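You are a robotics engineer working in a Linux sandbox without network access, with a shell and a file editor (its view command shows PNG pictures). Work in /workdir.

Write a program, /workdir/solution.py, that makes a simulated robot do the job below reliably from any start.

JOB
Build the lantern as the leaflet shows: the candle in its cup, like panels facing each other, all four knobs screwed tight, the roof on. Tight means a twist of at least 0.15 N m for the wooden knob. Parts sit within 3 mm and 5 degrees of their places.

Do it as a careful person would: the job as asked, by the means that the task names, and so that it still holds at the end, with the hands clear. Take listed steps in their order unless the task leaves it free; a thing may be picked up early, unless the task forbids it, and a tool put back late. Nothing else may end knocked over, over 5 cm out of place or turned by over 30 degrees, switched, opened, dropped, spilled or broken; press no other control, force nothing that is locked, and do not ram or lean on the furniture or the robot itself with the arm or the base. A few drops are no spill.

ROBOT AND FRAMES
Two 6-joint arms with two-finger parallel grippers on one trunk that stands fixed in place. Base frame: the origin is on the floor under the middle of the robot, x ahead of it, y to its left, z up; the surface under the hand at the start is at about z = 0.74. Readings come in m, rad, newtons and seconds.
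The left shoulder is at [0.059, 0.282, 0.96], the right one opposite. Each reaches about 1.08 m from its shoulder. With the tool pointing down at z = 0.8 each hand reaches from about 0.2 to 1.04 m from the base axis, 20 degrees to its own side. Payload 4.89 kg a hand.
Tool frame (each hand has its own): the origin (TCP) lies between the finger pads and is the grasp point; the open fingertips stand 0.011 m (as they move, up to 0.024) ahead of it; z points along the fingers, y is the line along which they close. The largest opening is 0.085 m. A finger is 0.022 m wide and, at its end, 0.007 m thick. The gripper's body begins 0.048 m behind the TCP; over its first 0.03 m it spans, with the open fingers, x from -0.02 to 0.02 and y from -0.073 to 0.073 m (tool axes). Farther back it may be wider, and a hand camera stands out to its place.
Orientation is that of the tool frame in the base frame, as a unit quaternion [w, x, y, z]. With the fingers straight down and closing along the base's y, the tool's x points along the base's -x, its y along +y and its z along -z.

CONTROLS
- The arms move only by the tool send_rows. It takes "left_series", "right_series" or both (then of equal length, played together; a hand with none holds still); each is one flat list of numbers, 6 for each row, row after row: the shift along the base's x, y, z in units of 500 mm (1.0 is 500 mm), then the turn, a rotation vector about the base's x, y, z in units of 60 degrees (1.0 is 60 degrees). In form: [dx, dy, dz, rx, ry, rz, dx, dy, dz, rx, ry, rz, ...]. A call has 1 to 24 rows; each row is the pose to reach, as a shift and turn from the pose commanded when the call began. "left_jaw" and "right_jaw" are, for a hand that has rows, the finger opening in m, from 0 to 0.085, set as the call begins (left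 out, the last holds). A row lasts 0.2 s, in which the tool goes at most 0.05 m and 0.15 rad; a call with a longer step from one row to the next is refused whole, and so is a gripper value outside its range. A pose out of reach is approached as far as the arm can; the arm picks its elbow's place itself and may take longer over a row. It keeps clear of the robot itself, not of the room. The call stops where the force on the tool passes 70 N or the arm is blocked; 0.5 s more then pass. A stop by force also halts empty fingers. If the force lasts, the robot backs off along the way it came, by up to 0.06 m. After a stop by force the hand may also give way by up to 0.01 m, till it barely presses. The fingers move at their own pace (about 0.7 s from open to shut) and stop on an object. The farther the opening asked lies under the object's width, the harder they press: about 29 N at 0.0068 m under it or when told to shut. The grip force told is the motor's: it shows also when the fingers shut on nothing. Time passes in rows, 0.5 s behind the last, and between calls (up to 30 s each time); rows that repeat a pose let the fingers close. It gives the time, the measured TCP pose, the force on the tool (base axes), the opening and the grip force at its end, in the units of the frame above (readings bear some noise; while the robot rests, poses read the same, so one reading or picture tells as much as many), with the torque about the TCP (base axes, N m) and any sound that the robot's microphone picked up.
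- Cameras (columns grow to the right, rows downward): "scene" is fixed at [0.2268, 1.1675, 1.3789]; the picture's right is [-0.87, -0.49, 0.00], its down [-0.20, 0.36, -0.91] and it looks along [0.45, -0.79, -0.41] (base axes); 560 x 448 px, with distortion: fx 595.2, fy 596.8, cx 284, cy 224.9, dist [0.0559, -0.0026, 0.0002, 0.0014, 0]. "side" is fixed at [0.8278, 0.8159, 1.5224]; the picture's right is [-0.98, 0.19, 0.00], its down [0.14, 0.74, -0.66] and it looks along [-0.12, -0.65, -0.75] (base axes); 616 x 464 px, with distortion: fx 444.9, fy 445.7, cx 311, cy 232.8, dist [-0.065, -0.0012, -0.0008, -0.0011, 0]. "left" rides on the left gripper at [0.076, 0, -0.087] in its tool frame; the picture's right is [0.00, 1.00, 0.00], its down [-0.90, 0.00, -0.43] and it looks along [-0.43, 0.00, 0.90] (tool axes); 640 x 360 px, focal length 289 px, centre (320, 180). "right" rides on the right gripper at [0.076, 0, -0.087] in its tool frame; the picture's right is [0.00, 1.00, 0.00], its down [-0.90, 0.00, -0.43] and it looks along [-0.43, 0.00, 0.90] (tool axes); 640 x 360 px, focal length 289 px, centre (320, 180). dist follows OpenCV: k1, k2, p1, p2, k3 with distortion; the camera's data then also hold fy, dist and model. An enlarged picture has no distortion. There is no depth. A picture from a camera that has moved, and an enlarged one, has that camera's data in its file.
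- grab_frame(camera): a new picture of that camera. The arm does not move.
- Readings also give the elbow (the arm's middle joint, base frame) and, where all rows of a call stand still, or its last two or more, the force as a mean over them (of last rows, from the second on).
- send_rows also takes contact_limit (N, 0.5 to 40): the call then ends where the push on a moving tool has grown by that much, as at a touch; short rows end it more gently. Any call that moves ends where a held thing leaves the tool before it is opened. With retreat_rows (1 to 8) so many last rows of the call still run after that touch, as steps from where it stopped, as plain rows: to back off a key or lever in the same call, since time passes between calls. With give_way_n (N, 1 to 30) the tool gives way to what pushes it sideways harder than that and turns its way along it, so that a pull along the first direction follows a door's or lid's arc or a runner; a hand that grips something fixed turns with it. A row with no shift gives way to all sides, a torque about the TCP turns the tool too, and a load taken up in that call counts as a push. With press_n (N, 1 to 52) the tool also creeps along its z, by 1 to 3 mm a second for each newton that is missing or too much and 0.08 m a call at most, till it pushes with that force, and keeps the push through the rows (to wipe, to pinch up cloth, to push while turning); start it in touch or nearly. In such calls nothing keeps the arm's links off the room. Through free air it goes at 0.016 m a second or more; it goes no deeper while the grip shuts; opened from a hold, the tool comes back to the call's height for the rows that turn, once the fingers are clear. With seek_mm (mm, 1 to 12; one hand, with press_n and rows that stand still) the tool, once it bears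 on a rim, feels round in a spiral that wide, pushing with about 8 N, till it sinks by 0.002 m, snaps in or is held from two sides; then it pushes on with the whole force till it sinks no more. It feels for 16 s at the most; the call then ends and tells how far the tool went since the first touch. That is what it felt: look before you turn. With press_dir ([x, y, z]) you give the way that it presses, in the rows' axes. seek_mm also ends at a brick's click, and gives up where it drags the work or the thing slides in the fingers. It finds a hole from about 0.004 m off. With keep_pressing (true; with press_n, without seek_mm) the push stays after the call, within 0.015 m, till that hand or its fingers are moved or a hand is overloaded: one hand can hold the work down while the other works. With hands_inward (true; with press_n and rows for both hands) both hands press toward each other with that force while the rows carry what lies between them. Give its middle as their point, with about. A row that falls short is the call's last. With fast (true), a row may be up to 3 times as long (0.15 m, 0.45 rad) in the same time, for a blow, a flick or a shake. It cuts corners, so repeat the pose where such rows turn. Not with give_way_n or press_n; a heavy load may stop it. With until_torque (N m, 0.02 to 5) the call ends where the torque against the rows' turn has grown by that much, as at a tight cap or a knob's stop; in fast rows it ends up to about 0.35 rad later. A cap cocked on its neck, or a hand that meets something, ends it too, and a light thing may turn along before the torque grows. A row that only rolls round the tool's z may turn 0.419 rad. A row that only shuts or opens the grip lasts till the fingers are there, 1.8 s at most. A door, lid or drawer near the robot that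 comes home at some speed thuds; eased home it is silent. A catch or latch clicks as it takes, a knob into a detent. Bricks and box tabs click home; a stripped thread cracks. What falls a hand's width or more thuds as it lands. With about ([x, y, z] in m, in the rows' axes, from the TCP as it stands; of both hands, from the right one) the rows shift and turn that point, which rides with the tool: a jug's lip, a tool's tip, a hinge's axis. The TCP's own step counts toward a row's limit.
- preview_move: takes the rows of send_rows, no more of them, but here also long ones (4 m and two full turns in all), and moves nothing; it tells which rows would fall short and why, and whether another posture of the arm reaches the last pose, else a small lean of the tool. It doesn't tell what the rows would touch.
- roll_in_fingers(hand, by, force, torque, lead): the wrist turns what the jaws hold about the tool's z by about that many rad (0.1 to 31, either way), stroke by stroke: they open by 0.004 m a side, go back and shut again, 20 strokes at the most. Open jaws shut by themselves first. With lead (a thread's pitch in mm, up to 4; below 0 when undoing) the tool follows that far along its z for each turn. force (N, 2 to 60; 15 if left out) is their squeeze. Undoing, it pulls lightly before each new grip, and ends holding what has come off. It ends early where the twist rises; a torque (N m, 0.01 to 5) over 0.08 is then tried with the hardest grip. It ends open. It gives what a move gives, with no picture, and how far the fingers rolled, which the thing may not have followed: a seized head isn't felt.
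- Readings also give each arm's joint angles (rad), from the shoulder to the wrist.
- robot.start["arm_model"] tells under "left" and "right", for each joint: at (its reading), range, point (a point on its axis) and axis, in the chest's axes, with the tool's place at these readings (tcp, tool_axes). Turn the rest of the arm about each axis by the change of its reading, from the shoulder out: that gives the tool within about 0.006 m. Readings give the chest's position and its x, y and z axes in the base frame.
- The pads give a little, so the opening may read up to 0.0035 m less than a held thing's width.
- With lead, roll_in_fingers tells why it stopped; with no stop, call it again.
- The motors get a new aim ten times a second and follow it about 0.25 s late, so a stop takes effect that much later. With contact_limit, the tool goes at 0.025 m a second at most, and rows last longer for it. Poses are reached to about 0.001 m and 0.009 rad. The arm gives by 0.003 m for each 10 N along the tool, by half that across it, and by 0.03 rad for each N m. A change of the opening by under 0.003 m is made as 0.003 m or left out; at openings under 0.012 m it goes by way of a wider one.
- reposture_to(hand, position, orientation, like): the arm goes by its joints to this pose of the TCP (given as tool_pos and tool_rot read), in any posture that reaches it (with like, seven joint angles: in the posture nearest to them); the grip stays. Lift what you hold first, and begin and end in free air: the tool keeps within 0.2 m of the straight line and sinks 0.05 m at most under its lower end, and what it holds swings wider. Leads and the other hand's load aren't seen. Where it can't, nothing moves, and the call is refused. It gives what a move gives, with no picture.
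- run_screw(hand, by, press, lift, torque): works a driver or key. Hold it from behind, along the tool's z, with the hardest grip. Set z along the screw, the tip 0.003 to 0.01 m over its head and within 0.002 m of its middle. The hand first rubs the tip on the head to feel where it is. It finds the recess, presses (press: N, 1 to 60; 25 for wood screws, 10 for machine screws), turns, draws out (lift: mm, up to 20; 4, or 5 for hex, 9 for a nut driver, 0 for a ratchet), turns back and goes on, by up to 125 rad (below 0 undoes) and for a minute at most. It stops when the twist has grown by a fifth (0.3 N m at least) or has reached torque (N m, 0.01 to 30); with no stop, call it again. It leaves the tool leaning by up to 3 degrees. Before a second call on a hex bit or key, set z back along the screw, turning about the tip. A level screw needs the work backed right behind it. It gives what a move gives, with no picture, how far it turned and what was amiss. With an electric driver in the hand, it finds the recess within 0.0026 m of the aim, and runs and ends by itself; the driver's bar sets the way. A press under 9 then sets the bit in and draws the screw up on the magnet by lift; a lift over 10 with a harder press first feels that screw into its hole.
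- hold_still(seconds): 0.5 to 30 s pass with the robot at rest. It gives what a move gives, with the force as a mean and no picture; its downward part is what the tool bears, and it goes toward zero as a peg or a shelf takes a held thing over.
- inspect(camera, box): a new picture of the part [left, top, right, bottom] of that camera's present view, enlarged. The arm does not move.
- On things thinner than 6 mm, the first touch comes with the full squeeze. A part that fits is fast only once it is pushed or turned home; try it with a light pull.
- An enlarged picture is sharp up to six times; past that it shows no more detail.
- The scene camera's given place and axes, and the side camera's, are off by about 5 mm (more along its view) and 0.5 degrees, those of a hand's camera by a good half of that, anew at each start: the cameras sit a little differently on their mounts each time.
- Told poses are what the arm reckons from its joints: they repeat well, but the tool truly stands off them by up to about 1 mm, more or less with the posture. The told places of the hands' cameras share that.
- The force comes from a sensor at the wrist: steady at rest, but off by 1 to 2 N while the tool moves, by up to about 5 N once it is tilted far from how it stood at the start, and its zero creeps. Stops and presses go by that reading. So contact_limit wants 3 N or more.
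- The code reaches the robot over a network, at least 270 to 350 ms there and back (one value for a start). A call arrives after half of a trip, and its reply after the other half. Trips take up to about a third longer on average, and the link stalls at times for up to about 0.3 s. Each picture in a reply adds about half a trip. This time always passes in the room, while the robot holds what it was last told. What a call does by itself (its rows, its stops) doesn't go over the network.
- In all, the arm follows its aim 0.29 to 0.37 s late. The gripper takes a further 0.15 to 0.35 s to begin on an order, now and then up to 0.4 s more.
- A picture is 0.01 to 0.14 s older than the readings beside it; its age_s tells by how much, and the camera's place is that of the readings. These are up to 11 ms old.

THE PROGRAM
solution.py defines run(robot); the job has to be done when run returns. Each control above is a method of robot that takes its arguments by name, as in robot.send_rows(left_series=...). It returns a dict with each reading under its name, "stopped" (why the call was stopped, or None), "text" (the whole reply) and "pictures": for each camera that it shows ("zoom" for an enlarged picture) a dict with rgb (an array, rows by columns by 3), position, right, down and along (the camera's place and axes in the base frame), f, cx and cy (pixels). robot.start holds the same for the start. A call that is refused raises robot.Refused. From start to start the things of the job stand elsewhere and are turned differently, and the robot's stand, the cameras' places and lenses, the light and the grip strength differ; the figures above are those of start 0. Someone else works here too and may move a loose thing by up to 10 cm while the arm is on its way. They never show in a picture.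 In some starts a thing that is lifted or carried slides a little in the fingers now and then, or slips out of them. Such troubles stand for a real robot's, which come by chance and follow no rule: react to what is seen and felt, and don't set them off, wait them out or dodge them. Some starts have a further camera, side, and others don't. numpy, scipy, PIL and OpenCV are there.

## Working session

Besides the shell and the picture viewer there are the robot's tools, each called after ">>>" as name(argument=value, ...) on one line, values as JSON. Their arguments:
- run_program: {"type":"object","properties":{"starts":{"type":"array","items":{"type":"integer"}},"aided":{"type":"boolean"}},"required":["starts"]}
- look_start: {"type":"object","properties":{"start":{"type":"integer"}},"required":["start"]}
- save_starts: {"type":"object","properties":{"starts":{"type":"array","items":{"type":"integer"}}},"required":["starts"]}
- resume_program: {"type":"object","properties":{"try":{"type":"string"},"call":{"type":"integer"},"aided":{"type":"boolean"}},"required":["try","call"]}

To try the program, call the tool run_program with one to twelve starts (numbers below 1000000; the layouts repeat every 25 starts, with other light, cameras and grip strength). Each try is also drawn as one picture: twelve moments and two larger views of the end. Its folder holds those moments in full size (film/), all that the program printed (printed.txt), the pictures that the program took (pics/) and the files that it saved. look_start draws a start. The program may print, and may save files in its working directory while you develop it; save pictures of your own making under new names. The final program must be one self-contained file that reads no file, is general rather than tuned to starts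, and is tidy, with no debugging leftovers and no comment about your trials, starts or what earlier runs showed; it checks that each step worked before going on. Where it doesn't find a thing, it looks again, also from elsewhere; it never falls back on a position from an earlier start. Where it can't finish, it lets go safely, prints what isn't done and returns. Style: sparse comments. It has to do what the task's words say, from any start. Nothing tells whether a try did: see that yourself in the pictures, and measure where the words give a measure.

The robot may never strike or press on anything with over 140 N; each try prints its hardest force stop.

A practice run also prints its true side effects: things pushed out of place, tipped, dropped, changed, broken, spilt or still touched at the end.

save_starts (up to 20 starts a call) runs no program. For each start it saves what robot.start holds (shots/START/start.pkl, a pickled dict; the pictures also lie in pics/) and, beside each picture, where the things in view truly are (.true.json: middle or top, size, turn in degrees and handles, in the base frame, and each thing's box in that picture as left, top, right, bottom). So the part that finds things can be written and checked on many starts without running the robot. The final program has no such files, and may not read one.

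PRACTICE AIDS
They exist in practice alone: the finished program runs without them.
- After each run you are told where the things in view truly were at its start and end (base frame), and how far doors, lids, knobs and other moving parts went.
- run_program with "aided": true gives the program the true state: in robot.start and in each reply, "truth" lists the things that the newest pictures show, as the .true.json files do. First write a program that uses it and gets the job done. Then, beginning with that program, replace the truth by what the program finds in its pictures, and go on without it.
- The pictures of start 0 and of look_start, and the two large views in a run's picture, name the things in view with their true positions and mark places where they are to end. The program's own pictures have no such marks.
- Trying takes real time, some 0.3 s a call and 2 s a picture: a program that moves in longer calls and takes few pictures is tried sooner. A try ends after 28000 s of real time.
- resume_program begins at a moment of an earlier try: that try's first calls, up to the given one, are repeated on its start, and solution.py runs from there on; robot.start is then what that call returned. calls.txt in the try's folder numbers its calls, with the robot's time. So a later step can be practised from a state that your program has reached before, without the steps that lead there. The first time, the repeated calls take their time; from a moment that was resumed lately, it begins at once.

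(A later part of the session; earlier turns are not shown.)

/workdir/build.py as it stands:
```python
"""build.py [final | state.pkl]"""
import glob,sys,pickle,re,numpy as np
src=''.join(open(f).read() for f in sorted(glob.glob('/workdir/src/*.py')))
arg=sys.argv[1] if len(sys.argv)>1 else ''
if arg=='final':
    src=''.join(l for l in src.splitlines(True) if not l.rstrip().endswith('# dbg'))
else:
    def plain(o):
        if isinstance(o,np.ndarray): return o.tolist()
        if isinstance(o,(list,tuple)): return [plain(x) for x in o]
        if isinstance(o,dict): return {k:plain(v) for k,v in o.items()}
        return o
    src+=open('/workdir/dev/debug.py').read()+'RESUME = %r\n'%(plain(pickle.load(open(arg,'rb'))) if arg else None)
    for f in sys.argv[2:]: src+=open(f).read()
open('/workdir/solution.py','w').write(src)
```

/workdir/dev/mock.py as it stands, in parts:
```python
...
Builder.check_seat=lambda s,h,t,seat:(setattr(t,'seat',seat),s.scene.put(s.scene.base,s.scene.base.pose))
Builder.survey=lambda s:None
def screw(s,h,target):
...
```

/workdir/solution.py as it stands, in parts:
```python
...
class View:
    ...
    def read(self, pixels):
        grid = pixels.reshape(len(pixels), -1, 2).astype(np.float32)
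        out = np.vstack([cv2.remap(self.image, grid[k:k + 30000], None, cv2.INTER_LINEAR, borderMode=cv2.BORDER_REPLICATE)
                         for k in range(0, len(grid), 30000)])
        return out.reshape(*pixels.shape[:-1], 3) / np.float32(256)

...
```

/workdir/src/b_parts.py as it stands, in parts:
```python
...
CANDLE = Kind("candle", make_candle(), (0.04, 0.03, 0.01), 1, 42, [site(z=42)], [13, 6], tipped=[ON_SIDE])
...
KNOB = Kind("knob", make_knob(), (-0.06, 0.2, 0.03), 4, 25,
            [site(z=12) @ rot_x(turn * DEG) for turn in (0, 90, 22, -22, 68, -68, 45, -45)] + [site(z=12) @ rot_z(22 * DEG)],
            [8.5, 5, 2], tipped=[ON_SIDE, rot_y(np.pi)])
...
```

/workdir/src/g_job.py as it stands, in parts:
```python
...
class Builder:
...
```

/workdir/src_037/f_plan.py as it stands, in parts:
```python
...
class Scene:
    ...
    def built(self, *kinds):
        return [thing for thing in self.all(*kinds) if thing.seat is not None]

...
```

```bash
cd /workdir && echo 'other_way_up=lambda *a: False' > /tmp/x && sed -i 's/^Builder.survey=lambda s:None/Builder.survey=lambda s:None; other_way_up=lambda *a:False/' dev/mock.py && ONLY=cup N=3 timeout 550 python3 dev/mockfall.py 3 7 -v 2>&1 | cut -c1-200 | grep -i cup | head -70
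```

```text
     plan cup left (1035.7 58.4 782.5|140.9 t37.5) -> (895.7 496.1 762.8|-75.0 t52.5) 4.0
     plan cup left (900.0 480.0 766.0|-90.0 t0.0) -> (733.3 12.5 788.0|157.0 t0.0) 0.0
3 cup 0 (1053.4 44.0 765.9|-39.1 t90.0) dir 141 room 0 reach 1.06 ok moves 2 cpu 1
     plan cup right (939.6 -6.7 780.7|74.4 t22.5) -> (800.1 -195.0 780.7|180.0 t22.5) 1.32
     plan cup right (779.3 -195.0 777.1|180.0 t52.5) -> (803.0 -203.0 764.7|135.0 t37.5) 2.69
     plan cup right (795.0 -195.0 766.0|150.0 t0.0) -> (733.3 12.5 788.0|-158.0 t0.0) 0.0
3 cup 0 (938.6 -10.5 765.9|-105.6 t90.0) dir 74 room 51 reach 0.97 ok moves 3 cpu 2
     plan cup right (835.1 -40.0 781.9|133.5 t0.0) -> (794.0 -195.0 781.9|180.0 t0.0) 0.1
     plan cup right (779.3 -195.0 777.1|180.0 t52.5) -> (803.0 -203.0 764.7|135.0 t37.5) 2.69
     plan cup right (795.0 -195.0 766.0|150.0 t0.0) -> (733.3 12.5 788.0|-158.0 t0.0) 0.0
3 cup 0 (842.0 -47.2 765.9|-46.5 t90.0) dir 133 room 21 reach 0.87 ok moves 3 cpu 2
     plan cup left (859.1 67.7 766.2|59.4 t30.0) -> (657.8 -165.0 776.4|0.0 t120.0) 3.66
     plan cup right (690.7 -165.0 777.1|180.0 t52.5) -> (664.1 -167.9 764.7|-165.0 t37.5) 2.77
     plan cup right (675.0 -165.0 766.0|-165.0 t0.0) -> (733.3 12.5 788.0|-158.0 t0.0) 0.0
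3 cup 1 (853.7 58.7 758.0|44.4 t0.0) dir -136 room 4 reach 0.87 ok moves 3 cpu 3
     plan cup right (892.9 -93.5 764.7|-147.7 t37.5) -> (690.7 -165.0 778.7|-180.0 t52.5) 3.06
     plan cup right (659.3 -165.0 777.1|-180.0 t52.5) -> (685.9 -162.1 764.7|-165.0 t37.5) 2.68
     plan cup right (675.0 -165.0 766.0|-165.0 t0.0) -> (733.3 12.5 788.0|-158.0 t0.0) 0.0
3 cup 1 (903.7 -86.7 758.0|167.3 t0.0) dir -13 room 44 reach 0.91 ok moves 3 cpu 2
     plan cup right (877.3 -82.8 764.7|-134.2 t37.5) -> (690.7 -165.0 778.7|-180.0 t52.5) 3.07
     plan cup right (659.3 -165.0 777.1|180.0 t52.5) -> (685.9 -162.1 764.7|-165.0 t37.5) 2.68
     plan cup right (675.0 -165.0 766.0|-165.0 t0.0) -> (733.3 12.5 788.0|-158.0 t0.0) 0.0
3 cup 1 (886.2 -73.7 758.0|60.8 t0.0) dir -119 room 37 reach 0.90 ok moves 3 cpu 2
     plan cup left (949.9 19.5 767.9|149.0 t15.0) -> (728.6 13.2 789.9|172.0 t15.0) 1.26
     plan cup right (720.0 -20.0 766.0|-147.0 t0.0) -> (660.0 -255.0 766.0|180.0 t0.0) 0.01
     plan cup right (695.7 -186.7 781.9|-178.5 t0.0) -> (734.0 -540.0 781.9|0.0 t0.0) 0.76
     plan cup right (719.3 -540.0 777.1|180.0 t52.5) -> (760.9 -542.9 764.7|165.0 t37.5) 2.77
     plan cup right (750.0 -540.0 766.0|165.0 t0.0) -> (703.8 -50.4 788.0|-146.1 t0.0) 0.01
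7 cup 0 (685.7 -186.9 765.9|-178.5 t90.0) dir 2 room 1 reach 0.67 ok moves 3 cpu 2
     plan cup right (654.3 -287.2 786.9|-167.2 t0.0) -> (734.0 -540.0 786.9|180.0 t0.0) 1.11
     plan cup right (719.3 -540.0 777.1|180.0 t52.5) -> (760.9 -542.9 764.7|165.0 t37.5) 2.68
     plan cup right (750.0 -540.0 766.0|165.0 t0.0) -> (703.8 -50.4 788.0|-146.1 t0.0) 0.01
7 cup 0 (664.1 -285.0 765.9|12.8 t90.0) dir -167 room 3 reach 0.62 ok moves 3 cpu 2
     plan cup right (648.3 -227.0 777.1|-107.8 t52.5) -> (745.9 -542.9 764.7|165.0 t37.5) 2.71
     plan cup right (735.0 -540.0 766.0|165.0 t0.0) -> (703.8 -50.4 788.0|-146.1 t0.0) 0.01
7 cup 0 (655.8 -203.5 765.9|72.2 t90.0) dir -108 room 15 reach 0.63 ok moves 2 cpu 1
     plan cup right (703.6 -224.7 764.7|160.0 t37.5) -> (705.7 -450.0 778.7|-180.0 t52.5) 3.0
     plan cup right (674.3 -450.0 777.1|180.0 t52.5) -> (745.9 -542.9 764.7|165.0 t37.5) 2.68
     plan cup right (735.0 -540.0 766.0|165.0 t0.0) -> (703.8 -50.4 788.0|-146.1 t0.0) 0.01
7 cup 1 (715.6 -229.1 758.0|-50.0 t0.0) dir 130 room 19 reach 0.68 ok moves 3 cpu 2
     plan cup right (683.6 -254.8 764.7|-156.7 t37.5) -> (705.7 -450.0 778.7|-180.0 t52.5) 2.98
     plan cup right (674.3 -450.0 777.1|-180.0 t52.5) -> (745.9 -542.9 764.7|165.0 t37.5) 2.68
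     plan cup right (735.0 -540.0 766.0|165.0 t0.0) -> (703.8 -50.4 788.0|-146.1 t0.0) 0.01
7 cup 1 (695.3 -249.7 758.0|113.3 t0.0) dir -67 room 31 reach 0.66 ok moves 3 cpu 2
     plan cup right (726.6 -197.3 764.7|-59.5 t37.5) -> (705.7 -450.0 778.7|-180.0 t52.5) 3.39
     plan cup right (674.3 -450.0 777.1|-180.0 t52.5) -> (745.9 -542.9 764.7|165.0 t37.5) 2.68
     plan cup right (735.0 -540.0 766.0|165.0 t0.0) -> (703.8 -50.4 788.0|-146.1 t0.0) 0.01
7 cup 1 (720.1 -186.2 758.0|165.5 t0.0) dir -15 room 9 reach 0.70 ok moves 3 cpu 2
     plan cup right (660.0 -255.0 766.0|-150.0 t0.0) -> (703.8 -50.4 788.0|-146.1 t0.0) 0.01
```

```bash
cd /workdir && cat exp/resurvey.py; cat dev/debug.py | sed -n 1,200p | cut -c1-200; sed -n 60,66p runs/037_start95/calls.txt | cut -c1-150; ls runs/037_start95/state00*
```

```text
RESURVEY = True


# ---- development only
import os, resource, pickle, time, traceback
_D = {'n': 0, 'robot': None, 'draw': True}
def _fmt(a):
    if isinstance(a, Hand):
        return f"{a.name[0].upper()} {_fmt(a.pose)} w{a.opening*1000:.1f} F{a.force.round(1).tolist()} T{a.torque.round(2).tolist()}" + (f" STOP[{a.stopped}]" if a.stopped else "")
    if isinstance(a, np.ndarray) and a.shape == (4, 4):
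        tilt = lean(a) / DEG
        return "(%.1f %.1f %.1f|%.1f t%.1f)" % (*a[:3, 3] * 1000, heading(a) / DEG, min(tilt, 180 - tilt) if tilt > 125 else tilt)
    if isinstance(a, np.ndarray) and a.shape == (6,):
        return "<%.2f %.2f %.2f|%.2f %.2f %.2f>" % (*a[:3] * 1000, *a[3:] / DEG)
    return str(a)
def dbg(*a):
    with open('log.txt', 'a') as f: print(f"#{_D['n']}", *map(_fmt, a), file=f)
def dbg_draw(name, views, items, others):
    if not _D['draw']: return
    v = views[0]; im = (v.image // 256).astype(np.uint8)
    for sh, T in items:
        P, _ = visible_outline(v, sh, T, others)
        for p in v.project(apply(T, P)): cv2.circle(im, tuple(np.round(p * 16).astype(int)), 10, (255, 0, 0), -1, cv2.LINE_AA, 4)
    cv2.imwrite(f"d{_D['n']:04d}_{name}.jpg", im[:, :, ::-1])
class _Spy:
    def __init__(s, r): s.r = r; s.start = r.start; s.Refused = r.Refused; s.b = None
    def __getattr__(s, k):
        def call(**kw):
            _D['n'] += 1
            r = getattr(s.r, k)(**kw)
            extra = [l for l in r['text'].split('\n') if not l.startswith(('left', 'right', 'chest', 'clock'))]
            if extra and k not in ('grab_frame', 'inspect'): dbg('TEXT', extra)
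            return r
        return call
def dbg_state(b):
    st = dict(things=[(t.kind.name, t.pose, t.seat) for t in b.scene.things], corners=b.scene.corners, mounts=[h.mount for h in b.hands], n=_D['n'])
    pickle.dump(st, open(f"state{_D['n']:04d}.pkl", 'wb'))
def dbg_restore(b, st):
    kinds = {k.name: k for k in (LEAFLET, RACK, BASE, *STEPS)}
    for name, T, seat in st['things']:
        b.scene.things.append(Thing(kinds[name], np.array(T))); b.scene.things[-1].seat = None if seat is None else np.array(seat); b.scene.things[-1].tight = True
    b.scene.corners = np.array(st['corners']); _D['n'] = st['n']
    for h, m in zip(b.hands, st['mounts']): h.mount[:] = m; b.calibrated.add(h)
    first = b.survey
    def skip(): b.survey = first
    if not RESURVEY: b.survey = skip
def dbg_run(b):
    b.robot = _Spy(b.robot)
    for h in b.hands: h.robot = b.robot
    if RESUME: dbg_restore(b, RESUME)
    dbg_inject(b); inner = b.build_in
    def build_in(kind):
        dbg_state(b); dbg('=====', kind.name, 'cpu %.0f' % time.process_time(), 'rss', resource.getrusage(resource.RUSAGE_SELF).ru_maxrss // 1024); inner(kind)
    b.build_in = build_in
    try:
        b.work()
    except Exception:
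        dbg(traceback.format_exc()); print(traceback.format_exc().splitlines()[-1])
INJECT = {}; RESURVEY = False
def dbg_inject(b):
    """INJECT[start] = [(kind name, nth long carry, share of the level way, tilt deg, tilt heading)]"""
    m = re.search(r'start(\d+)', os.getcwd())
    todo = list(INJECT.get(int(m[1]) if m else None, INJECT.get(None, [])))
    dbg('cwd', os.getcwd(), todo)
    seen = collections.Counter(); move = Hand.move
    def dropping(h, poses, **o):
        if h.held and 'jaw' in o and norm(poses[-1][:2, 3] - h.pose[:2, 3]) > 0.08:
            name = h.held.kind.name; seen[name] += 1
            for ev in todo:
                if ev[:2] == (name, seen[name]):
                    d = np.cumsum([0] + [norm(A[:2, 3] - B[:2, 3]) for A, B in zip(poses, poses[1:])])
                    k = int(np.searchsorted(d, ev[2] * d[-1] if ev[2] > 0 else d[-1] + ev[2]))
                    move(h, poses[:k]); rest = poses[k:k + 4]
                    if ev[3]:
                        T = moved(h.pose, [0, 0, 0, *(ev[3] * DEG * np.r_[heading_vector(ev[4] * DEG), 0])])
                        move(h, line(h.pose, T)); rest = [h.pose] * 3
                    t, h.held = h.held, None
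                    dbg('INJECT', name, h.pose @ h.grip)
                    h.follow(rest, jaw=t.form.width + 0.012); h.held = t; h.set_jaw(0)
        return move(h, poses, **o)
    Hand.move = dropping
60 150.9 s send_rows
61 156.6 s send_rows
62 159.2 s send_rows
63 161.0 s send_rows
64 163.0 s send_rows
65 168.4 s send_rows
66 171.7 s send_rows
runs/037_start95/state0053.pkl
```

```bash
cd /workdir && cat > exp/stop_candle.py <<'EOF'
RESURVEY = True
_due = Builder.due
Builder.due = lambda s: None if s.scene.built(CANDLE) else _due(s)
EOF
python3 build.py runs/037_start95/state0053.pkl exp/stop_candle.py
```

```text
(no output)
```

>>> resume_program(try="runs/037_start95", call=64)

```text
start 95: the program ran to its end; ended at 441 s after 115 calls; force stops 0; side effects: none; picture: runs/038_start95/film.png
truly, at the start (base frame, m): lantern base middle [0.719, 0.071, 0.815], turned 179.0 degrees; candle cup middle [0.965, -0.139, 0.749], turned 134.0 degrees; flameless candle middle [1.042, -0.354, 0.778], turned -49.0 degrees; corner post middle [0.688, 0.318, 0.795], turned -70.0 degrees; corner post middle [0.733, 0.452, 0.795], turned -73.0 degrees; corner post middle [0.822, 0.424, 0.795], turned -123.0 degrees; corner post middle [0.871, 0.465, 0.795], turned -85.0 degrees; arched panel middle [0.762, 0.265, 0.799], turned -90.0 degrees; crossed panel middle [0.804, 0.265, 0.799], turned -90.0 degrees; arched panel middle [0.846, 0.265, 0.799], turned -90.0 degrees; crossed panel middle [0.888, 0.265, 0.799], turned -90.0 degrees; top frame middle [0.921, 0.099, 0.746], turned -60.0 degrees; lantern roof middle [0.857, -0.128, 0.771], turned 19.0 degrees; wooden knob middle [0.891, -0.353, 0.753], turned 94.0 degrees; wooden knob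 middle [0.894, -0.489, 0.753], turned 91.0 degrees; wooden knob middle [0.686, -0.314, 0.753], turned 142.0 degrees
truly, at the end (base frame, m): lantern base middle [0.694, 0.046, 0.815], turned 180.0 degrees; candle cup middle [0.694, 0.047, 0.771], turned -74.0 degrees; flameless candle middle [0.693, 0.047, 0.804], turned -20.0 degrees; corner post middle [0.688, 0.318, 0.795], turned -70.0 degrees; corner post middle [0.733, 0.452, 0.795], turned -73.0 degrees; corner post middle [0.822, 0.424, 0.795], turned -123.0 degrees; corner post middle [0.871, 0.465, 0.795], turned -85.0 degrees; arched panel middle [0.762, 0.265, 0.799], turned -90.0 degrees; crossed panel middle [0.804, 0.265, 0.799], turned -90.0 degrees; arched panel middle [0.846, 0.265, 0.799], turned -90.0 degrees; crossed panel middle [0.888, 0.265, 0.799], turned -90.0 degrees; top frame middle [0.921, 0.099, 0.746], turned -60.0 degrees; lantern roof middle [0.857, -0.128, 0.771], turned 19.0 degrees; wooden knob middle [0.891, -0.353, 0.753], turned 94.0 degrees; wooden knob middle [0.894, -0.489, 0.753], turned 91.0 degrees; wooden knob middle [0.686, -0.314, 0.753], turned 142.0 degrees
Not done - post: not built in (4); arched panel: not built in (2); crossed panel: not built in (2); top frame: not built in (1); knob: not built in (4); roof: not built in (1)
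```

```bash
cd /workdir && grep -v " rows \|found\|slot\|TEXT" runs/038_start95/log.txt | cut -c1-170 | head -60
```

```text
#53 cwd /workdir/runs/038_start95 []
#91 ===== cup cpu 11 rss 174
#91 plan cup right (929.7 -75.7 766.2|-150.0 t7.5) -> (691.9 45.7 788.0|-150.4 t7.5) 0.3
#93   measure cup (930.8 -74.7 740.8|-0.0 t0.0) <-0.73 -0.00 0.47|0.01 -0.02 -0.00> q 0.53 n 135
#93 plan cup right (924.3 -81.2 764.8|-135.0 t30.0) -> (705.0 -435.0 775.1|-180.0 t120.0) 3.03
#95   measure cup (930.4 -75.2 758.8|180.0 t0.1) <-0.44 -0.53 -0.07|0.02 -0.02 0.00> q 0.53 n 105
#97   width 0.0511
#102   grip cup <-0.77 -0.06 0.71|0.05 -0.79 -0.03> q 0.74 0.78 n 80
#107   lowered <0.52 -0.06 -0.15|-0.23 0.25 -0.34>
#109 ===== cup cpu 13 rss 289
#109 plan cup right (674.3 -435.0 777.1|-180.0 t52.5) -> (745.9 -437.9 764.7|165.0 t37.5) 2.68
#112   measure cup (696.3 -435.0 766.7|89.8 t90.0) <-2.67 0.00 0.82|0.00 0.02 -0.21> q 0.80 n 134
#114   width 0.0511
#119   grip cup <1.74 0.00 0.27|0.02 0.00 0.01> q 0.74 0.74 n 84
#122   lowered <0.86 -0.21 2.29|0.10 -0.11 -0.08>
#124 ===== cup cpu 14 rss 294
#124 plan cup right (735.0 -435.0 766.0|165.0 t0.0) -> (693.8 46.7 788.2|-150.4 t0.0) 0.0
#126   measure cup (734.7 -434.8 741.3|30.0 t0.0) <-0.35 0.17 1.34|-0.00 -0.01 0.00> q 0.61 n 134
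#128   width 0.0503
#136   grip cup <0.06 -0.03 -1.00|0.17 -0.48 -0.00> q 0.72 0.72 n 113
#136   lantern (693.7 46.6 741.5|-0.4 t0.1) <-0.08 -0.01 1.32|0.06 -0.11 -0.02> q 0.66 n 410
#136   near <0.12 -0.05 0.00|0.01 -0.02 0.01> q 0.70 n 66
#139   over <-0.13 -1.30 6.84|0.08 -0.52 -0.14>
#140   probe [0. 0. 0.] below rim 3.3 ok
#144   lantern (693.3 46.8 741.6|-0.5 t0.1) <-0.39 0.15 0.10|-0.06 -0.02 -0.15> q 0.59 n 576
#144   check cup <-0.38 0.51 1.02|0.11 -0.15 0.00> q 0.80 0.80 n 106
#144 ===== candle cpu 15 rss 305
#144 plan candle right (1038.3 -353.8 792.4|-180.0 t22.5) -> (690.0 45.1 818.1|-150.5 t22.6) 0.73
#146   measure candle (1041.7 -353.7 742.2|-0.0 t0.0) <-0.12 0.12 0.30|-0.00 0.01 -0.00> q 0.73 n 91
#148   width 0.0416
#156   grip candle <0.27 -0.19 -0.52|0.11 0.06 -0.05> q 0.58 0.58 n 68
#156   lantern (693.4 46.6 741.1|-0.5 t0.1) <0.16 -0.15 -0.49|0.03 0.02 -0.00> q 0.57 n 451
#156   near <-0.51 0.65 0.57|-0.00 -0.01 -0.00> q 0.77 n 66
#159   over <-0.23 -0.39 17.36|0.15 0.12 0.00>
#160   probe [0. 0. 0.] below rim 10.3 ok
#161   lowered <-1.03 -0.49 1.06|0.15 0.12 0.00>
#165   lantern (693.3 46.6 741.0|-0.6 t0.1) <-0.15 -0.08 -0.07|-0.03 -0.03 -0.08> q 0.51 n 599
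#165   check candle <-1.80 0.52 1.02|0.09 -0.04 0.00> q 0.52 0.55 n 65
```

```bash
cd /workdir && grep -n "=====\|lowered" runs/029_start66/log.txt | tail -14 | cut -c1-120; cat > exp/stop_knob.py <<'EOF'
RESURVEY = True
_due = Builder.due
Builder.due = lambda s: None if len(s.scene.built(KNOB)) > 1 else _due(s)
EOF
```

```text
450:#299   lowered <-0.14 -1.16 0.14|-0.23 -0.34 -0.27>
455:#303 ===== crossed panel cpu 62 rss 325
478:#320   lowered <0.74 -1.13 0.29|0.02 -0.30 -0.00>
483:#324 ===== top frame cpu 64 rss 325
508:#342   lowered <0.67 -0.36 -0.57|0.09 0.16 -0.03>
513:#346 ===== knob cpu 66 rss 325
537:#362   lowered <-0.27 -0.56 0.60|-0.08 0.04 0.29>
550:#371 ===== knob cpu 68 rss 325
573:#386   lowered <-0.73 -0.57 0.30|-0.07 0.28 0.18>
586:#395 ===== knob cpu 70 rss 325
610:#411   lowered <-0.75 -1.05 -0.01|-0.17 -0.04 0.17>
623:#420 ===== knob cpu 72 rss 325
652:#437   lowered <0.36 -0.44 -0.16|-0.08 -0.09 -1.09>
665:#446 ===== roof cpu 75 rss 325
```

```bash
cd /workdir && python3 build.py runs/029_start66/state0346.pkl exp/stop_knob.py
```

```text
(no output)
```

>>> resume_program(try="runs/029_start66", call=362)

```text
start 66: the program ran to its end; ended at 1355 s after 77 calls; force stops 0; side effects: none; picture: runs/039_start66/film.png
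truly, at the start (base frame, m): lantern base middle [0.896, 0.128, 0.815], turned -149.0 degrees; candle cup middle [0.692, 0.177, 0.749], turned -15.0 degrees; flameless candle middle [0.727, -0.041, 0.778], turned -164.0 degrees; corner post middle [0.689, 0.372, 0.795], turned -113.0 degrees; corner post middle [0.719, 0.54, 0.795], turned -76.0 degrees; corner post middle [0.977, 0.309, 0.795], turned -93.0 degrees; corner post middle [0.986, 0.436, 0.795], turned -121.0 degrees; arched panel middle [0.762, 0.315, 0.799], turned -90.0 degrees; crossed panel middle [0.804, 0.315, 0.799], turned -90.0 degrees; arched panel middle [0.846, 0.315, 0.799], turned -90.0 degrees; crossed panel middle [0.888, 0.315, 0.799], turned -90.0 degrees; top frame middle [0.682, -0.327, 0.746], turned 82.0 degrees; lantern roof middle [0.877, -0.423, 0.771], turned -81.0 degrees; wooden knob middle [0.91, -0.115, 0.753], turned 149.0 degrees; wooden knob middle [0.733, 0.024, 0.753], turned -160.0 degrees; wooden knob middle [0.743, -0.203, 0.753], turned 130.0 degrees
truly, at the end (base frame, m): lantern base middle [0.729, 0.025, 0.815], turned -138.0 degrees; candle cup middle [0.729, 0.025, 0.771], turned -48.0 degrees; flameless candle middle [0.729, 0.026, 0.804], turned -137.0 degrees; corner post middle [0.725, -0.051, 0.817], turned -138.0 degrees; corner post middle [0.652, 0.029, 0.817], turned -138.0 degrees; corner post middle [0.805, 0.021, 0.817], turned -138.0 degrees; corner post middle [0.732, 0.102, 0.817], turned -138.0 degrees; arched panel middle [0.689, -0.01, 0.819], turned -48.0 degrees; crossed panel middle [0.693, 0.065, 0.819], turned 42.0 degrees; arched panel middle [0.768, 0.062, 0.819], turned -48.0 degrees; crossed panel middle [0.766, -0.015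, 0.819], turned -138.0 degrees; top frame middle [0.729, 0.025, 0.878], turned 132.0 degrees; lantern roof middle [0.877, -0.423, 0.771], turned -81.0 degrees; wooden knob middle [0.91, -0.115, 0.753], turned 149.0 degrees; wooden knob middle [0.652, 0.029, 0.897], turned -80.0 degrees; wooden knob middle [0.732, 0.101, 0.897], turned -123.0 degrees
Not done - knob: not built in (2); roof: not built in (1)
```

```bash
cd /workdir && grep -v "slot\|found.* 0.[12][0-9]*$" runs/039_start66/log.txt | awk 'NR>20' | cut -c1-190 | head -50
```

```text
#380 R (769.0 -50.7 1049.3|109.8 t0.2) w85.1 F[0.3, 0.6, -0.4] T[-0.1, 0.09, -0.01] rows 15 {'right_jaw': 0.085} (770.0 -50.0 1050.0|110.0 t0.0)
#382 R (800.6 -250.9 1049.6|110.0 t0.2) w85.1 F[0.8, 0.8, -0.4] T[-0.12, 0.15, 0.0] rows 8 {'right_jaw': 0.085} (800.0 -250.0 1050.0|110.0 t0.0)
#384 R (819.6 -451.4 1049.5|110.0 t0.2) w85.1 F[0.7, 0.8, -0.4] T[-0.14, 0.14, 0.0] rows 8 {'right_jaw': 0.085} (820.0 -450.0 1050.0|110.0 t0.0)
#386 R (799.4 -420.4 1049.5|-160.1 t35.2) w85.1 F[1.2, 1.3, -0.8] T[-0.14, 0.13, -0.06] rows 18 {'right_jaw': 0.085} (800.0 -420.0 1050.0|-160.0 t35.0)
#387   lantern (729.2 24.5 742.1|41.8 t0.1) <0.28 -0.58 0.55|0.01 0.12 -0.32> q 0.50 n 2635
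#387   found roof (878.2 -422.2 739.3|9.8 t0.0) standing 0.45
#387   found knob (911.1 -307.7 740.6|-5.5 t0.0) standing 0.49
#387   found knob (795.7 -134.6 740.4|14.8 t0.0) standing 0.48
#387   found knob (910.3 -113.0 740.5|-7.8 t0.0) standing 0.37
#387   check knob <-0.47 -0.32 6.25|0.07 -0.04 0.83> q 0.62 0.62 n 595
#387   check knob <-2.52 -2.35 5.47|0.04 -0.03 -19.48> q 0.21 0.21 n 462
#387   check knob <-0.46 2.86 -0.25|-0.00 -0.07 -22.68> q 0.19 0.20 n 414
#387   check knob <1.33 -0.18 7.37|0.04 0.07 -22.99> q 0.16 0.16 n 781
#387   found knob (733.7 101.0 886.1|42.7 t0.1) on_lantern 0.47
#388 R (450.4 -421.2 1099.3|-180.0 t0.2) w85.1 F[0.9, 0.7, -0.3] T[-0.11, 0.18, -0.01] rows 13 {} (450.0 -420.0 1100.0|180.0 t0.0)
#389 L (733.6 100.8 956.9|179.8 t0.3) w39.2 F[-0.2, 0.1, -1.7] T[-0.02, -0.02, 0.0] rows 16 {'left_jaw': 0.039} (733.7 101.0 957.1|180.0 t0.0)
#390   lantern (730.0 24.2 741.8|42.1 t0.2) <0.80 -0.27 -0.31|-0.08 -0.25 0.26> q 0.52 n 533
#391 L (733.3 100.3 916.9|179.8 t0.2) w39.2 F[-0.3, 0.4, -1.4] T[-0.07, -0.05, 0.02] rows 4 {'contact_limit': 6} (733.5 100.9 916.6|-180.0 t0.0)
#392 TEXT ['fingers rolled: 10.001', 'strokes: 5']
#392 L (732.9 100.4 915.6|147.4 t0.4) w38.1 F[-0.4, 0.0, -1.4] T[-0.02, -0.05, 0.0] roll [-0.0006 -0.0005  0.03  ]
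#393 L (733.4 101.3 916.2|147.4 t0.4) w38.1 F[-0.1, -0.2, -1.4] T[0.0, -0.01, -0.01] rows 1 {} (733.5 100.9 916.6|147.4 t0.0)
#394 TEXT ['fingers rolled: 17.977', 'strokes: 7']
#394 L (732.7 100.5 914.8|17.5 t1.1) w38.1 F[0.2, 1.1, -1.6] T[-0.19, 0.03, 0.01] roll [-0.0008 -0.0004  0.0292]
#395 L (733.0 101.0 916.7|17.5 t0.1) w38.4 F[-0.2, 0.5, -1.8] T[-0.09, -0.04, -0.01] rows 1 {} (733.5 100.9 916.6|17.5 t0.0)
#396 TEXT ['fingers rolled: 8.203', 'strokes: 5', 'stopped: the twist at the wrist rose to the torque asked for']
#396 L (732.8 100.5 917.0|124.8 t0.4) w38.1 F[0.3, 0.5, -1.4] T[-0.12, 0.05, 0.0] STOP[the twist at the wrist rose to the torque asked for] roll [-0.0007 -0.0004  0.0314]
#397 L (732.7 100.4 956.6|124.8 t0.5) w38.1 F[-0.6, -0.1, -1.9] T[-0.02, -0.09, 0.0] rows 3 {} (732.8 100.5 957.0|124.8 t0.4)
#398 L (733.0 100.2 962.2|180.0 t0.1) w38.1 F[0.0, 0.7, -1.7] T[-0.13, 0.01, 0.02] rows 9 {} (733.3 100.3 961.9|179.8 t0.2)
#398 ===== knob cpu 6 rss 182
#398 plan knob right (795.7 -134.6 767.9|-165.2 t0.0) -> (653.2 28.5 913.1|-137.9 t0.2) 0.02
#399 L (451.0 420.4 1099.9|179.9 t0.5) w38.1 F[0.0, -0.3, -1.5] T[0.03, -0.01, 0.0] rows 16 {} (450.0 420.0 1100.0|180.0 t0.0)
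#400 R (795.7 -133.9 816.5|-165.3 t0.3) w40.9 F[0.7, 0.3, -0.2] T[-0.05, 0.14, -0.01] rows 19 {'right_jaw': 0.041} (795.7 -134.6 816.4|-165.2 t0.0)
#402   flipped 0.87 0.87
#402   flipped 0.87 0.24
#402   flipped 0.87 0.22
#402   flipped 0.87 0.55
#402   measure knob (795.1 -135.5 742.5|15.1 t0.0) <-0.60 -0.95 2.15|0.01 -0.00 0.34> q 0.87 n 145
#403 R (795.0 -136.0 769.9|-164.8 t0.2) w40.9 F[0.4, 0.0, -0.1] T[-0.01, 0.11, 0.0] rows 5 {'contact_limit': 6} (795.1 -135.5 770.0|-164.9 t0.0)
#404 R (795.1 -136.2 770.2|-164.8 t0.2) w24.9 F[0.5, 0.2, -0.2] T[-0.03, 0.11, 0.0] rows 1 {'right_jaw': 0.0} (795.0 -136.0 769.9|-164.8 t0.2)
#404   width 0.0249
#405 R (794.7 -136.0 794.9|-164.8 t0.2) w24.9 F[0.4, 0.3, -0.8] T[-0.04, 0.12, 0.0] rows 4 {} (795.1 -136.2 795.2|-164.8 t0.2)
#406 R (698.6 -143.9 941.9|-151.4 t0.3) w24.9 F[0.8, 0.4, -0.5] T[-0.06, 0.17, 0.0] rows 22 {} (698.3 -143.4 942.0|-151.4 t0.3)
#407 R (652.9 28.7 945.5|-138.2 t0.6) w24.9 F[0.7, -0.1, -0.8] T[0.02, 0.15, 0.0] rows 19 {} (653.0 28.3 945.2|-137.9 t0.3)
#408 R (652.9 28.6 945.5|-138.2 t0.6) w24.9 F[0.7, -0.2, -1.0] T[0.02, 0.14, -0.02] rows 1 {} (652.9 28.7 945.5|-138.2 t0.6)
#410   grip knob <0.35 -0.03 0.22|0.05 0.09 0.05> q 0.83 0.84 n 114
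#410   lantern (729.2 26.4 741.3|42.3 t0.0) <-0.77 2.18 -0.49|0.14 0.12 0.21> q 0.54 n 460
#410   near <-0.30 0.18 0.16|0.00 0.00 0.00> q 0.84 n 48
#411 R (651.7 29.4 930.9|-138.2 t0.6) w24.9 F[0.5, 0.0, 0.3] T[-0.01, 0.13, 0.01] rows 3 {'contact_limit': 6} (652.2 30.1 931.8|-138.0 t0.6)
#412 R (653.3 29.4 924.1|-138.2 t0.6) w24.9 F[0.7, 0.5, -0.4] T[-0.07, 0.14, 0.0] rows 2 {'contact_limit': 6} (652.5 30.0 923.9|-138.2 t0.6)
#413 TEXT ["stopped in row 6 (right hand): the force on the tool changed by as much as was asked; the commanded pose now lies on the row's line, as far along as the tool got"]
```

```bash
cd /workdir && cat build.py && cat src/a_geometry.py && python3 build.py final && python3 - <<'EOF'
import re,ast,collections
s=open('solution.py').read()
t=ast.parse(s)
words=collections.Counter(re.findall(r'[A-Za-z_]\w*',s))
for n in ast.walk(t):
    names=[]
    if isinstance(n,(ast.FunctionDef,ast.ClassDef)): names=[n.name]+([a.arg for a in n.args.args] if isinstance(n,ast.FunctionDef) else [])
    if isinstance(n,ast.Name) and isinstance(n.ctx,ast.Store): names=[n.id]
    if isinstance(n,ast.Attribute) and isinstance(n.ctx,ast.Store): names=[n.attr]
    if isinstance(n,(ast.Import,ast.ImportFrom)): names=[a.asname or a.name for a in n.names]
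    for k in names:
        if words[k]<2: print('unused',k,n.lineno)
L=s.splitlines()
print(len(L),[ (i+1,len(l)) for i,l in enumerate(L) if len(l)>120])
print([l for l in L if 'dbg' in l or 'start' in l and '#' in l])
EOF
python3 -m pyflakes solution.py 2>&1 | head
```

```text
"""build.py [final | state.pkl]"""
import glob,sys,pickle,re,numpy as np
src=''.join(open(f).read() for f in sorted(glob.glob('/workdir/src/*.py')))
arg=sys.argv[1] if len(sys.argv)>1 else ''
if arg=='final':
    src=''.join(l for l in src.splitlines(True) if not l.rstrip().endswith('# dbg'))
else:
    def plain(o):
        if isinstance(o,np.ndarray): return o.tolist()
        if isinstance(o,(list,tuple)): return [plain(x) for x in o]
        if isinstance(o,dict): return {k:plain(v) for k,v in o.items()}
        return o
    src+=open('/workdir/dev/debug.py').read()+'RESUME = %r\n'%(plain(pickle.load(open(arg,'rb'))) if arg else None)
    for f in sys.argv[2:]: src+=open(f).read()
open('/workdir/solution.py','w').write(src)
"""Builds the lantern kit: cup, candle, posts, panels, top frame, knobs and roof."""
import collections
import contextlib
import copy
import functools
import itertools
import re

import cv2
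import numpy as np
from scipy import ndimage
from scipy.spatial import ConvexHull
from scipy.spatial.transform import Rotation

MM = 0.001
DEG = np.pi / 180
TABLE = 0.74
HANDS = ("left", "right")
UP = np.array([0.0, 0.0, 1.0])


# ---------------------------------------------------------------- poses

def pose(position=(0, 0, 0), turn=(0, 0, 0)):
    T = np.eye(4)
    T[:3, :3] = Rotation.from_rotvec(turn).as_matrix()
    T[:3, 3] = position
    return T


def shift(x=0.0, y=0.0, z=0.0):
    T = np.eye(4)
    T[:3, 3] = x, y, z
    return T


def turn_about(axis, angle):
    i, j = (axis + 1) % 3, (axis + 2) % 3
    T = np.eye(4)
    T[i, i] = T[j, j] = np.cos(angle)
    T[j, i] = np.sin(angle)
    T[i, j] = -T[j, i]
    return T


def rot_x(angle):
    return turn_about(0, angle)


def rot_y(angle):
    return turn_about(1, angle)


def rot_z(angle):
    return turn_about(2, angle)


def inv(T):
    out = np.eye(4)
    out[:3, :3] = T[:3, :3].T
    out[:3, 3] = -T[:3, :3].T @ T[:3, 3]
    return out


def apply(T, points):
    return np.asarray(points) @ T[:3, :3].T + T[:3, 3]


def offset(A, B):
    """Shift and turn that take A to B, in the axes both are given in."""
    return np.r_[B[:3, 3] - A[:3, 3], Rotation.from_matrix(B[:3, :3] @ A[:3, :3].T).as_rotvec()]


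def moved(T, twist):
    out = pose(turn=twist[3:]) @ T
    out[:3, 3] = T[:3, 3] + twist[:3]
    return out


def spun(T, point, turn):
    """The pose turned about a point of its own, by a rotation vector in the world's axes."""
    return moved(T @ shift(*point), np.r_[0, 0, 0, turn]) @ shift(*-point)


def raised(T, height):
    return shift(z=height) @ T


def heading(T):
    return np.arctan2(T[1, 0], T[0, 0])


def lean(T):
    return np.arccos(np.clip(T[2, 2], -1, 1))


def wrap(angle, period=2 * np.pi):
    return (angle + period / 2) % period - period / 2


def dot(a, b):
    return np.einsum("...i,...i", a, b)


def norm(v):
    return np.sqrt(dot(v, v))


# ---------------------------------------------------------------- shapes

def ring(radius, z, sides=32, at=(0, 0)):
    a = (np.arange(sides) + 0.5) * 2 * np.pi / sides
    return np.c_[at[0] + radius * np.cos(a), at[1] + radius * np.sin(a), np.full(sides, z)]


def square(side, z, at=(0, 0)):
    return ring(side / np.sqrt(2), z, 4, at)


def box(xs, ys, zs):
    return np.array(list(itertools.product(xs, ys, zs)), float)


def loop(points):
    return list(zip(points, np.roll(points, -1, axis=0)))


def facets(*rings):
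    """The edges of a faceted body through these rings."""
    return sum((loop(r) for r in rings), []) + [e for a, b in zip(rings, rings[1:]) for e in zip(a, b)]


def quarters(points):
    return [apply(rot_z(k * np.pi / 2), points) for k in range(4)]


def bounding_planes(vertices):
    planes = ConvexHull(vertices).equations
    return planes[np.unique(planes.round(6), axis=0, return_index=True)[1]]


class Shape:
    """A rigid part, given in mm: convex solids, crisp edges, and upright cones whose outline shows."""

    def __init__(self, solids, edges=(), cones=(), spacing=3.0, period=90):
        self.solids = [np.asarray(vertices, float) * MM for vertices in solids]
        self.cones = np.array(cones, float).reshape(-1, 6) * MM
        self.spacing = spacing * MM
        self.period = period * DEG
        planes = [bounding_planes(vertices) for vertices in self.solids]
        self.vertices, self.planes = np.vstack(self.solids), np.vstack(planes)
        self.first_vertices, self.first_planes = (np.cumsum([0] + [len(p) for p in parts[:-1]])
                                                  for parts in (self.solids, planes))
        self.middle = (self.vertices.min(0) + self.vertices.max(0)) / 2
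        self.radius = norm(self.vertices - self.middle).max()
        self.height = self.vertices[:, 2].max()
        self.points, self.tangents = self.sample(np.reshape(edges, (-1, 2, 3)) * MM)

    def sample(self, edges):
        """Evenly spaced points on these edges, and their tangents."""
        spans = edges[:, 1] - edges[:, 0]
        counts = (norm(spans) / self.spacing + 0.37).astype(int).clip(1)
        edge = np.repeat(np.arange(len(edges)), counts)
        shares = (np.arange(len(edge)) - (np.cumsum(counts) - counts)[edge] + 0.5) / counts[edge]
        return edges[edge, 0] + shares[:, None] * spans[edge], (spans / norm(spans)[:, None])[edge]

    def hides(self, eye, points, margin):
        """Which points the shape, grown by the margin, hides from the eye."""
        normals = self.planes[:, :3]
        rates = (normals @ (points - eye).T).astype(np.float32) + np.float32(1e-12)
        crossings = (margin - normals @ eye - self.planes[:, 3]).astype(np.float32)[:, None] / rates
        entries, exits = crossings * (rates < 0), np.where(rates > 0, crossings, 1)
        hidden = np.zeros(len(points), bool)
        for a, b in itertools.pairwise([*self.first_planes, None]):
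            hidden |= entries[a:b].max(0, initial=0) < exits[a:b].min(0, initial=1)
        return hidden

    def distance(self, points):
        return np.maximum.reduceat(points @ self.planes[:, :3].T + self.planes[:, 3], self.first_planes, -1).min(-1)

    def separations(self, other, T):
        """How far each solid of the other shape, at pose T, stays beyond a face of each of these."""
        heights = self.planes[:, :3] @ apply(T, other.vertices).T + self.planes[:, 3:]
        return np.maximum.reduceat(np.minimum.reduceat(heights, other.first_vertices, 1), self.first_planes, 0)

    def outline(self, eye):
        """Points and tangents of the edges that are seen from eye (in the shape's frame)."""
        points, tangents = self.points, self.tangents
        if len(self.cones):
            x, y, r0, z0, r1, z1 = self.cones.T
            cosines = (r0 + (r1 - r0) * (eye[2] - z0) / (z1 - z0)) / np.hypot(eye[0] - x, eye[1] - y).clip(1e-9)
            a = np.arctan2(eye[1] - y, eye[0] - x) + np.outer([-1, 1], np.arccos(cosines.clip(-1, 1)))
            ends = np.array([[x + r * np.cos(a), y + r * np.sin(a), z + 0 * a] for r, z in ((r0, z0), (r1, z1))])
            flanks = self.sample(ends.transpose(2, 3, 0, 1)[:, np.abs(cosines) < 1].reshape(-1, 2, 3))
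            points, tangents = np.vstack([points, flanks[0]]), np.vstack([tangents, flanks[1]])
        rays = points - eye
        seen = ~self.hides(eye, points, -0.1 * MM) & (dot(rays, tangents) ** 2 < 0.9775 * dot(rays, rays))
        return points[seen], tangents[seen]


def joined(bodies, period=90):
    """One shape of several upright ones, each given with its pose."""
    whole = Shape([apply(T, solid) / MM for shape, T in bodies for solid in shape.solids], period=period)
    whole.points = np.vstack([apply(T, shape.points) for shape, T in bodies])
    whole.tangents = np.vstack([shape.tangents @ T[:3, :3].T for shape, T in bodies])
    whole.cones = np.vstack([shape.cones + [T[0, 3], T[1, 3], 0, T[2, 3], 0, T[2, 3]] for shape, T in bodies])
    return whole


def gap(a, A, b, B):
    """A lower bound on the distance between two shapes."""
    T = inv(A) @ B
    rough = norm(apply(T, b.middle) - a.middle) - a.radius - b.radius
    return rough if rough > 0.03 else np.maximum(a.separations(b, T), b.separations(a, inv(T)).T).min()


def lowest(shape, T):
    return (shape.vertices @ T[2, :3]).min() + T[2, 3]


def highest(shape, T):
    return (shape.vertices @ T[2, :3]).max() + T[2, 3]


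def line(A, B, step=0.035, turn=0.11):
    """Poses on the straight way from A (left out) to B."""
    twist = offset(A, B)
    count = int(max(norm(twist[:3]) / step, norm(twist[3:]) / turn)) + 1
    return [moved(A, twist * (k + 1) / count) for k in range(count)]


def subdivided(poses, step, turn=0.11):
    """The way through these poses (the first left out) in short steps."""
    return [T for A, B in itertools.pairwise(poses) for T in line(A, B, step, turn)]
unused wrap 97
unused run 2106
2107 [(424, 127), (426, 121), (438, 125), (504, 122), (598, 131), (791, 121), (823, 121), (889, 123), (908, 131), (963, 121), (1257, 130), (1261, 123), (1321, 123), (1327, 125), (1367, 125), (1391, 124), (1420, 121), (1425, 123), (1565, 125), (1585, 122), (1588, 123), (1597, 127), (1615, 135), (1723, 123), (1931, 123), (1985, 122), (1993, 123), (2015, 129)]
[]
python3.13: No module named pyflakes
```

```bash
cd /workdir && awk 'length>120 && !/# dbg$/ {print FILENAME": "$0}' src/*.py
```

```text
src/b_parts.py: ARCHES = [[(2.7, 12.5), (31, 12.5), (31, 45.8), (2.7, 45.8)], [(2.7, 51.3), (30.5, 51.3), (25.5, 68), (15, 82.5), (2.7, 91.5)]]
src/b_parts.py: # A flat panel is taken across its border; the high site keeps a leaning finger's lower corner in the middle of a window.
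src/b_parts.py:             [site(z=12) @ rot_x(turn * DEG) for turn in (0, 90, 22, -22, 68, -68, 45, -45)] + [site(z=12) @ rot_z(22 * DEG)],
src/c_vision.py:         out = np.vstack([cv2.remap(self.image, grid[k:k + 30000], None, cv2.INTER_LINEAR, borderMode=cv2.BORDER_REPLICATE)
src/c_vision.py:     for other, P in in_line(eye, apply(T, shape.middle), shape.radius, others + [(view.fingers, view.tool)] * (shape is not PADS)):
src/d_search.py:             shape.hides(apply(inv(T), eye), apply(inv(T), [point]), 0)[0] for shape, T in in_line(eye, point, 0, others))
src/d_search.py:     return view, (ndimage.distance_transform_edt(cv2.erode(suits, np.ones((3, 3))) < 0.5) > reach) * view.free_of_gripper
src/d_search.py:             if len(fits) < tries and not any(fit.score > 0.4 and gap(shape, T, shape, fit.pose) < -3 * MM for fit in fits):
src/d_search.py:         shifts = shifts[np.min([body.distance(apply(inv(T), middle + shifts + 0.012 * UP)) for body, T in others], axis=0) > -0.01]
src/e_arm.py:         elbow = np.arccos(((out ** 2 + up ** 2 - UPPER_ARM ** 2 - FOREARM ** 2) / (2 * UPPER_ARM * FOREARM)).clip(-1, 1))
src/f_plan.py:         ways = (a + (b - a) * t * t * (3 - 2 * t) + 3 * t * (1 - t) * ((1 - t) * bows[:, None] + t * bows)).reshape(-1, len(t), 3)
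src/f_plan.py:         tolls = ndimage.map_coordinates(toll, np.moveaxis(ways[..., :2] - CELLS[0, 0, :2], -1, 0) / CELL, order=0, cval=50)
src/f_plan.py:             costs = kind.costs + awkwardness(hand, picks, kind.width, LIFT, LEVEL if thing.spread is RESTING else 50 * DEG)
src/f_plan.py:             total = costs[usable] + awkwardness(hand, places, kind.width, hover) + 0.03 * np.abs(hand.joints(places)[..., 5])
src/f_plan.py:         near, far = (norm(rods - hand.shoulder[:2]).max(-1) for hand in sorted(hands, key=lambda h: norm(h.shoulder - rack)))
src/f_plan.py:         rod, bearing, distance = np.meshgrid(range(4), np.arange(-90, 91, 15) * DEG, np.arange(1, 7) * 0.015, indexing="ij")
src/f_plan.py:         """The next pull on the base as hand, grasp and poses, then the whole way and what is in it; None if it stays."""
src/f_plan.py:             poses = [np.array([shift(x, y, self.base.pose[2, 3]) @ rot_z(a) for x, y, a in states]) for _, states in pulls]
src/g_job.py:         for look, least in ((self.standing, SURE), (self.on_lantern, SURE), (self.toppled, CERTAIN), (self.perched, LIKELY)):
src/g_job.py:             return [(np.mean([0] + [merit for merit, _ in self.panels_in(survey, fit.pose)]) + 0.1, Thing(kind, fit.pose))
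src/g_job.py:             return [pair for rack in scene.all(RACK) for pair in self.panels_in(survey, rack.pose) if pair[1].kind is kind]
src/g_job.py:                 views = clear_views(survey.views, (scene.base.pose @ seat)[:3, 3] + kind.shape.height * UP, []) or survey.views
src/g_job.py:         hints = [thing for merit, thing in survey.candidates[kind] if hints and thing.spread is RESTING and merit > LIKELY][:1] + hints
src/g_job.py:         """Puts the held thing on the table, or a panel back into the rack; anyhow lets go even where it rests too high."""
src/g_job.py:         """Brings the held part past the rims and down to the target, easing it where it jams; tells whether it is home."""
src/g_job.py:         """Turns the knob between the fingers till the wrist feels the twist, setting the hand square on it in between."""
src/g_job.py:             hand.move(line(hand.pose, shift(*knob.pose[:3, 3] + KNOB_HOLD * UP) @ rot_z(heading(hand.pose @ DOWN)) @ DOWN))
src/g_job.py:         fit, high = (locate(views, kind.shape, raised(target, up), 2 * MM, swing, others, SEATED) for up in (0, min(rim, 0.015)))
```

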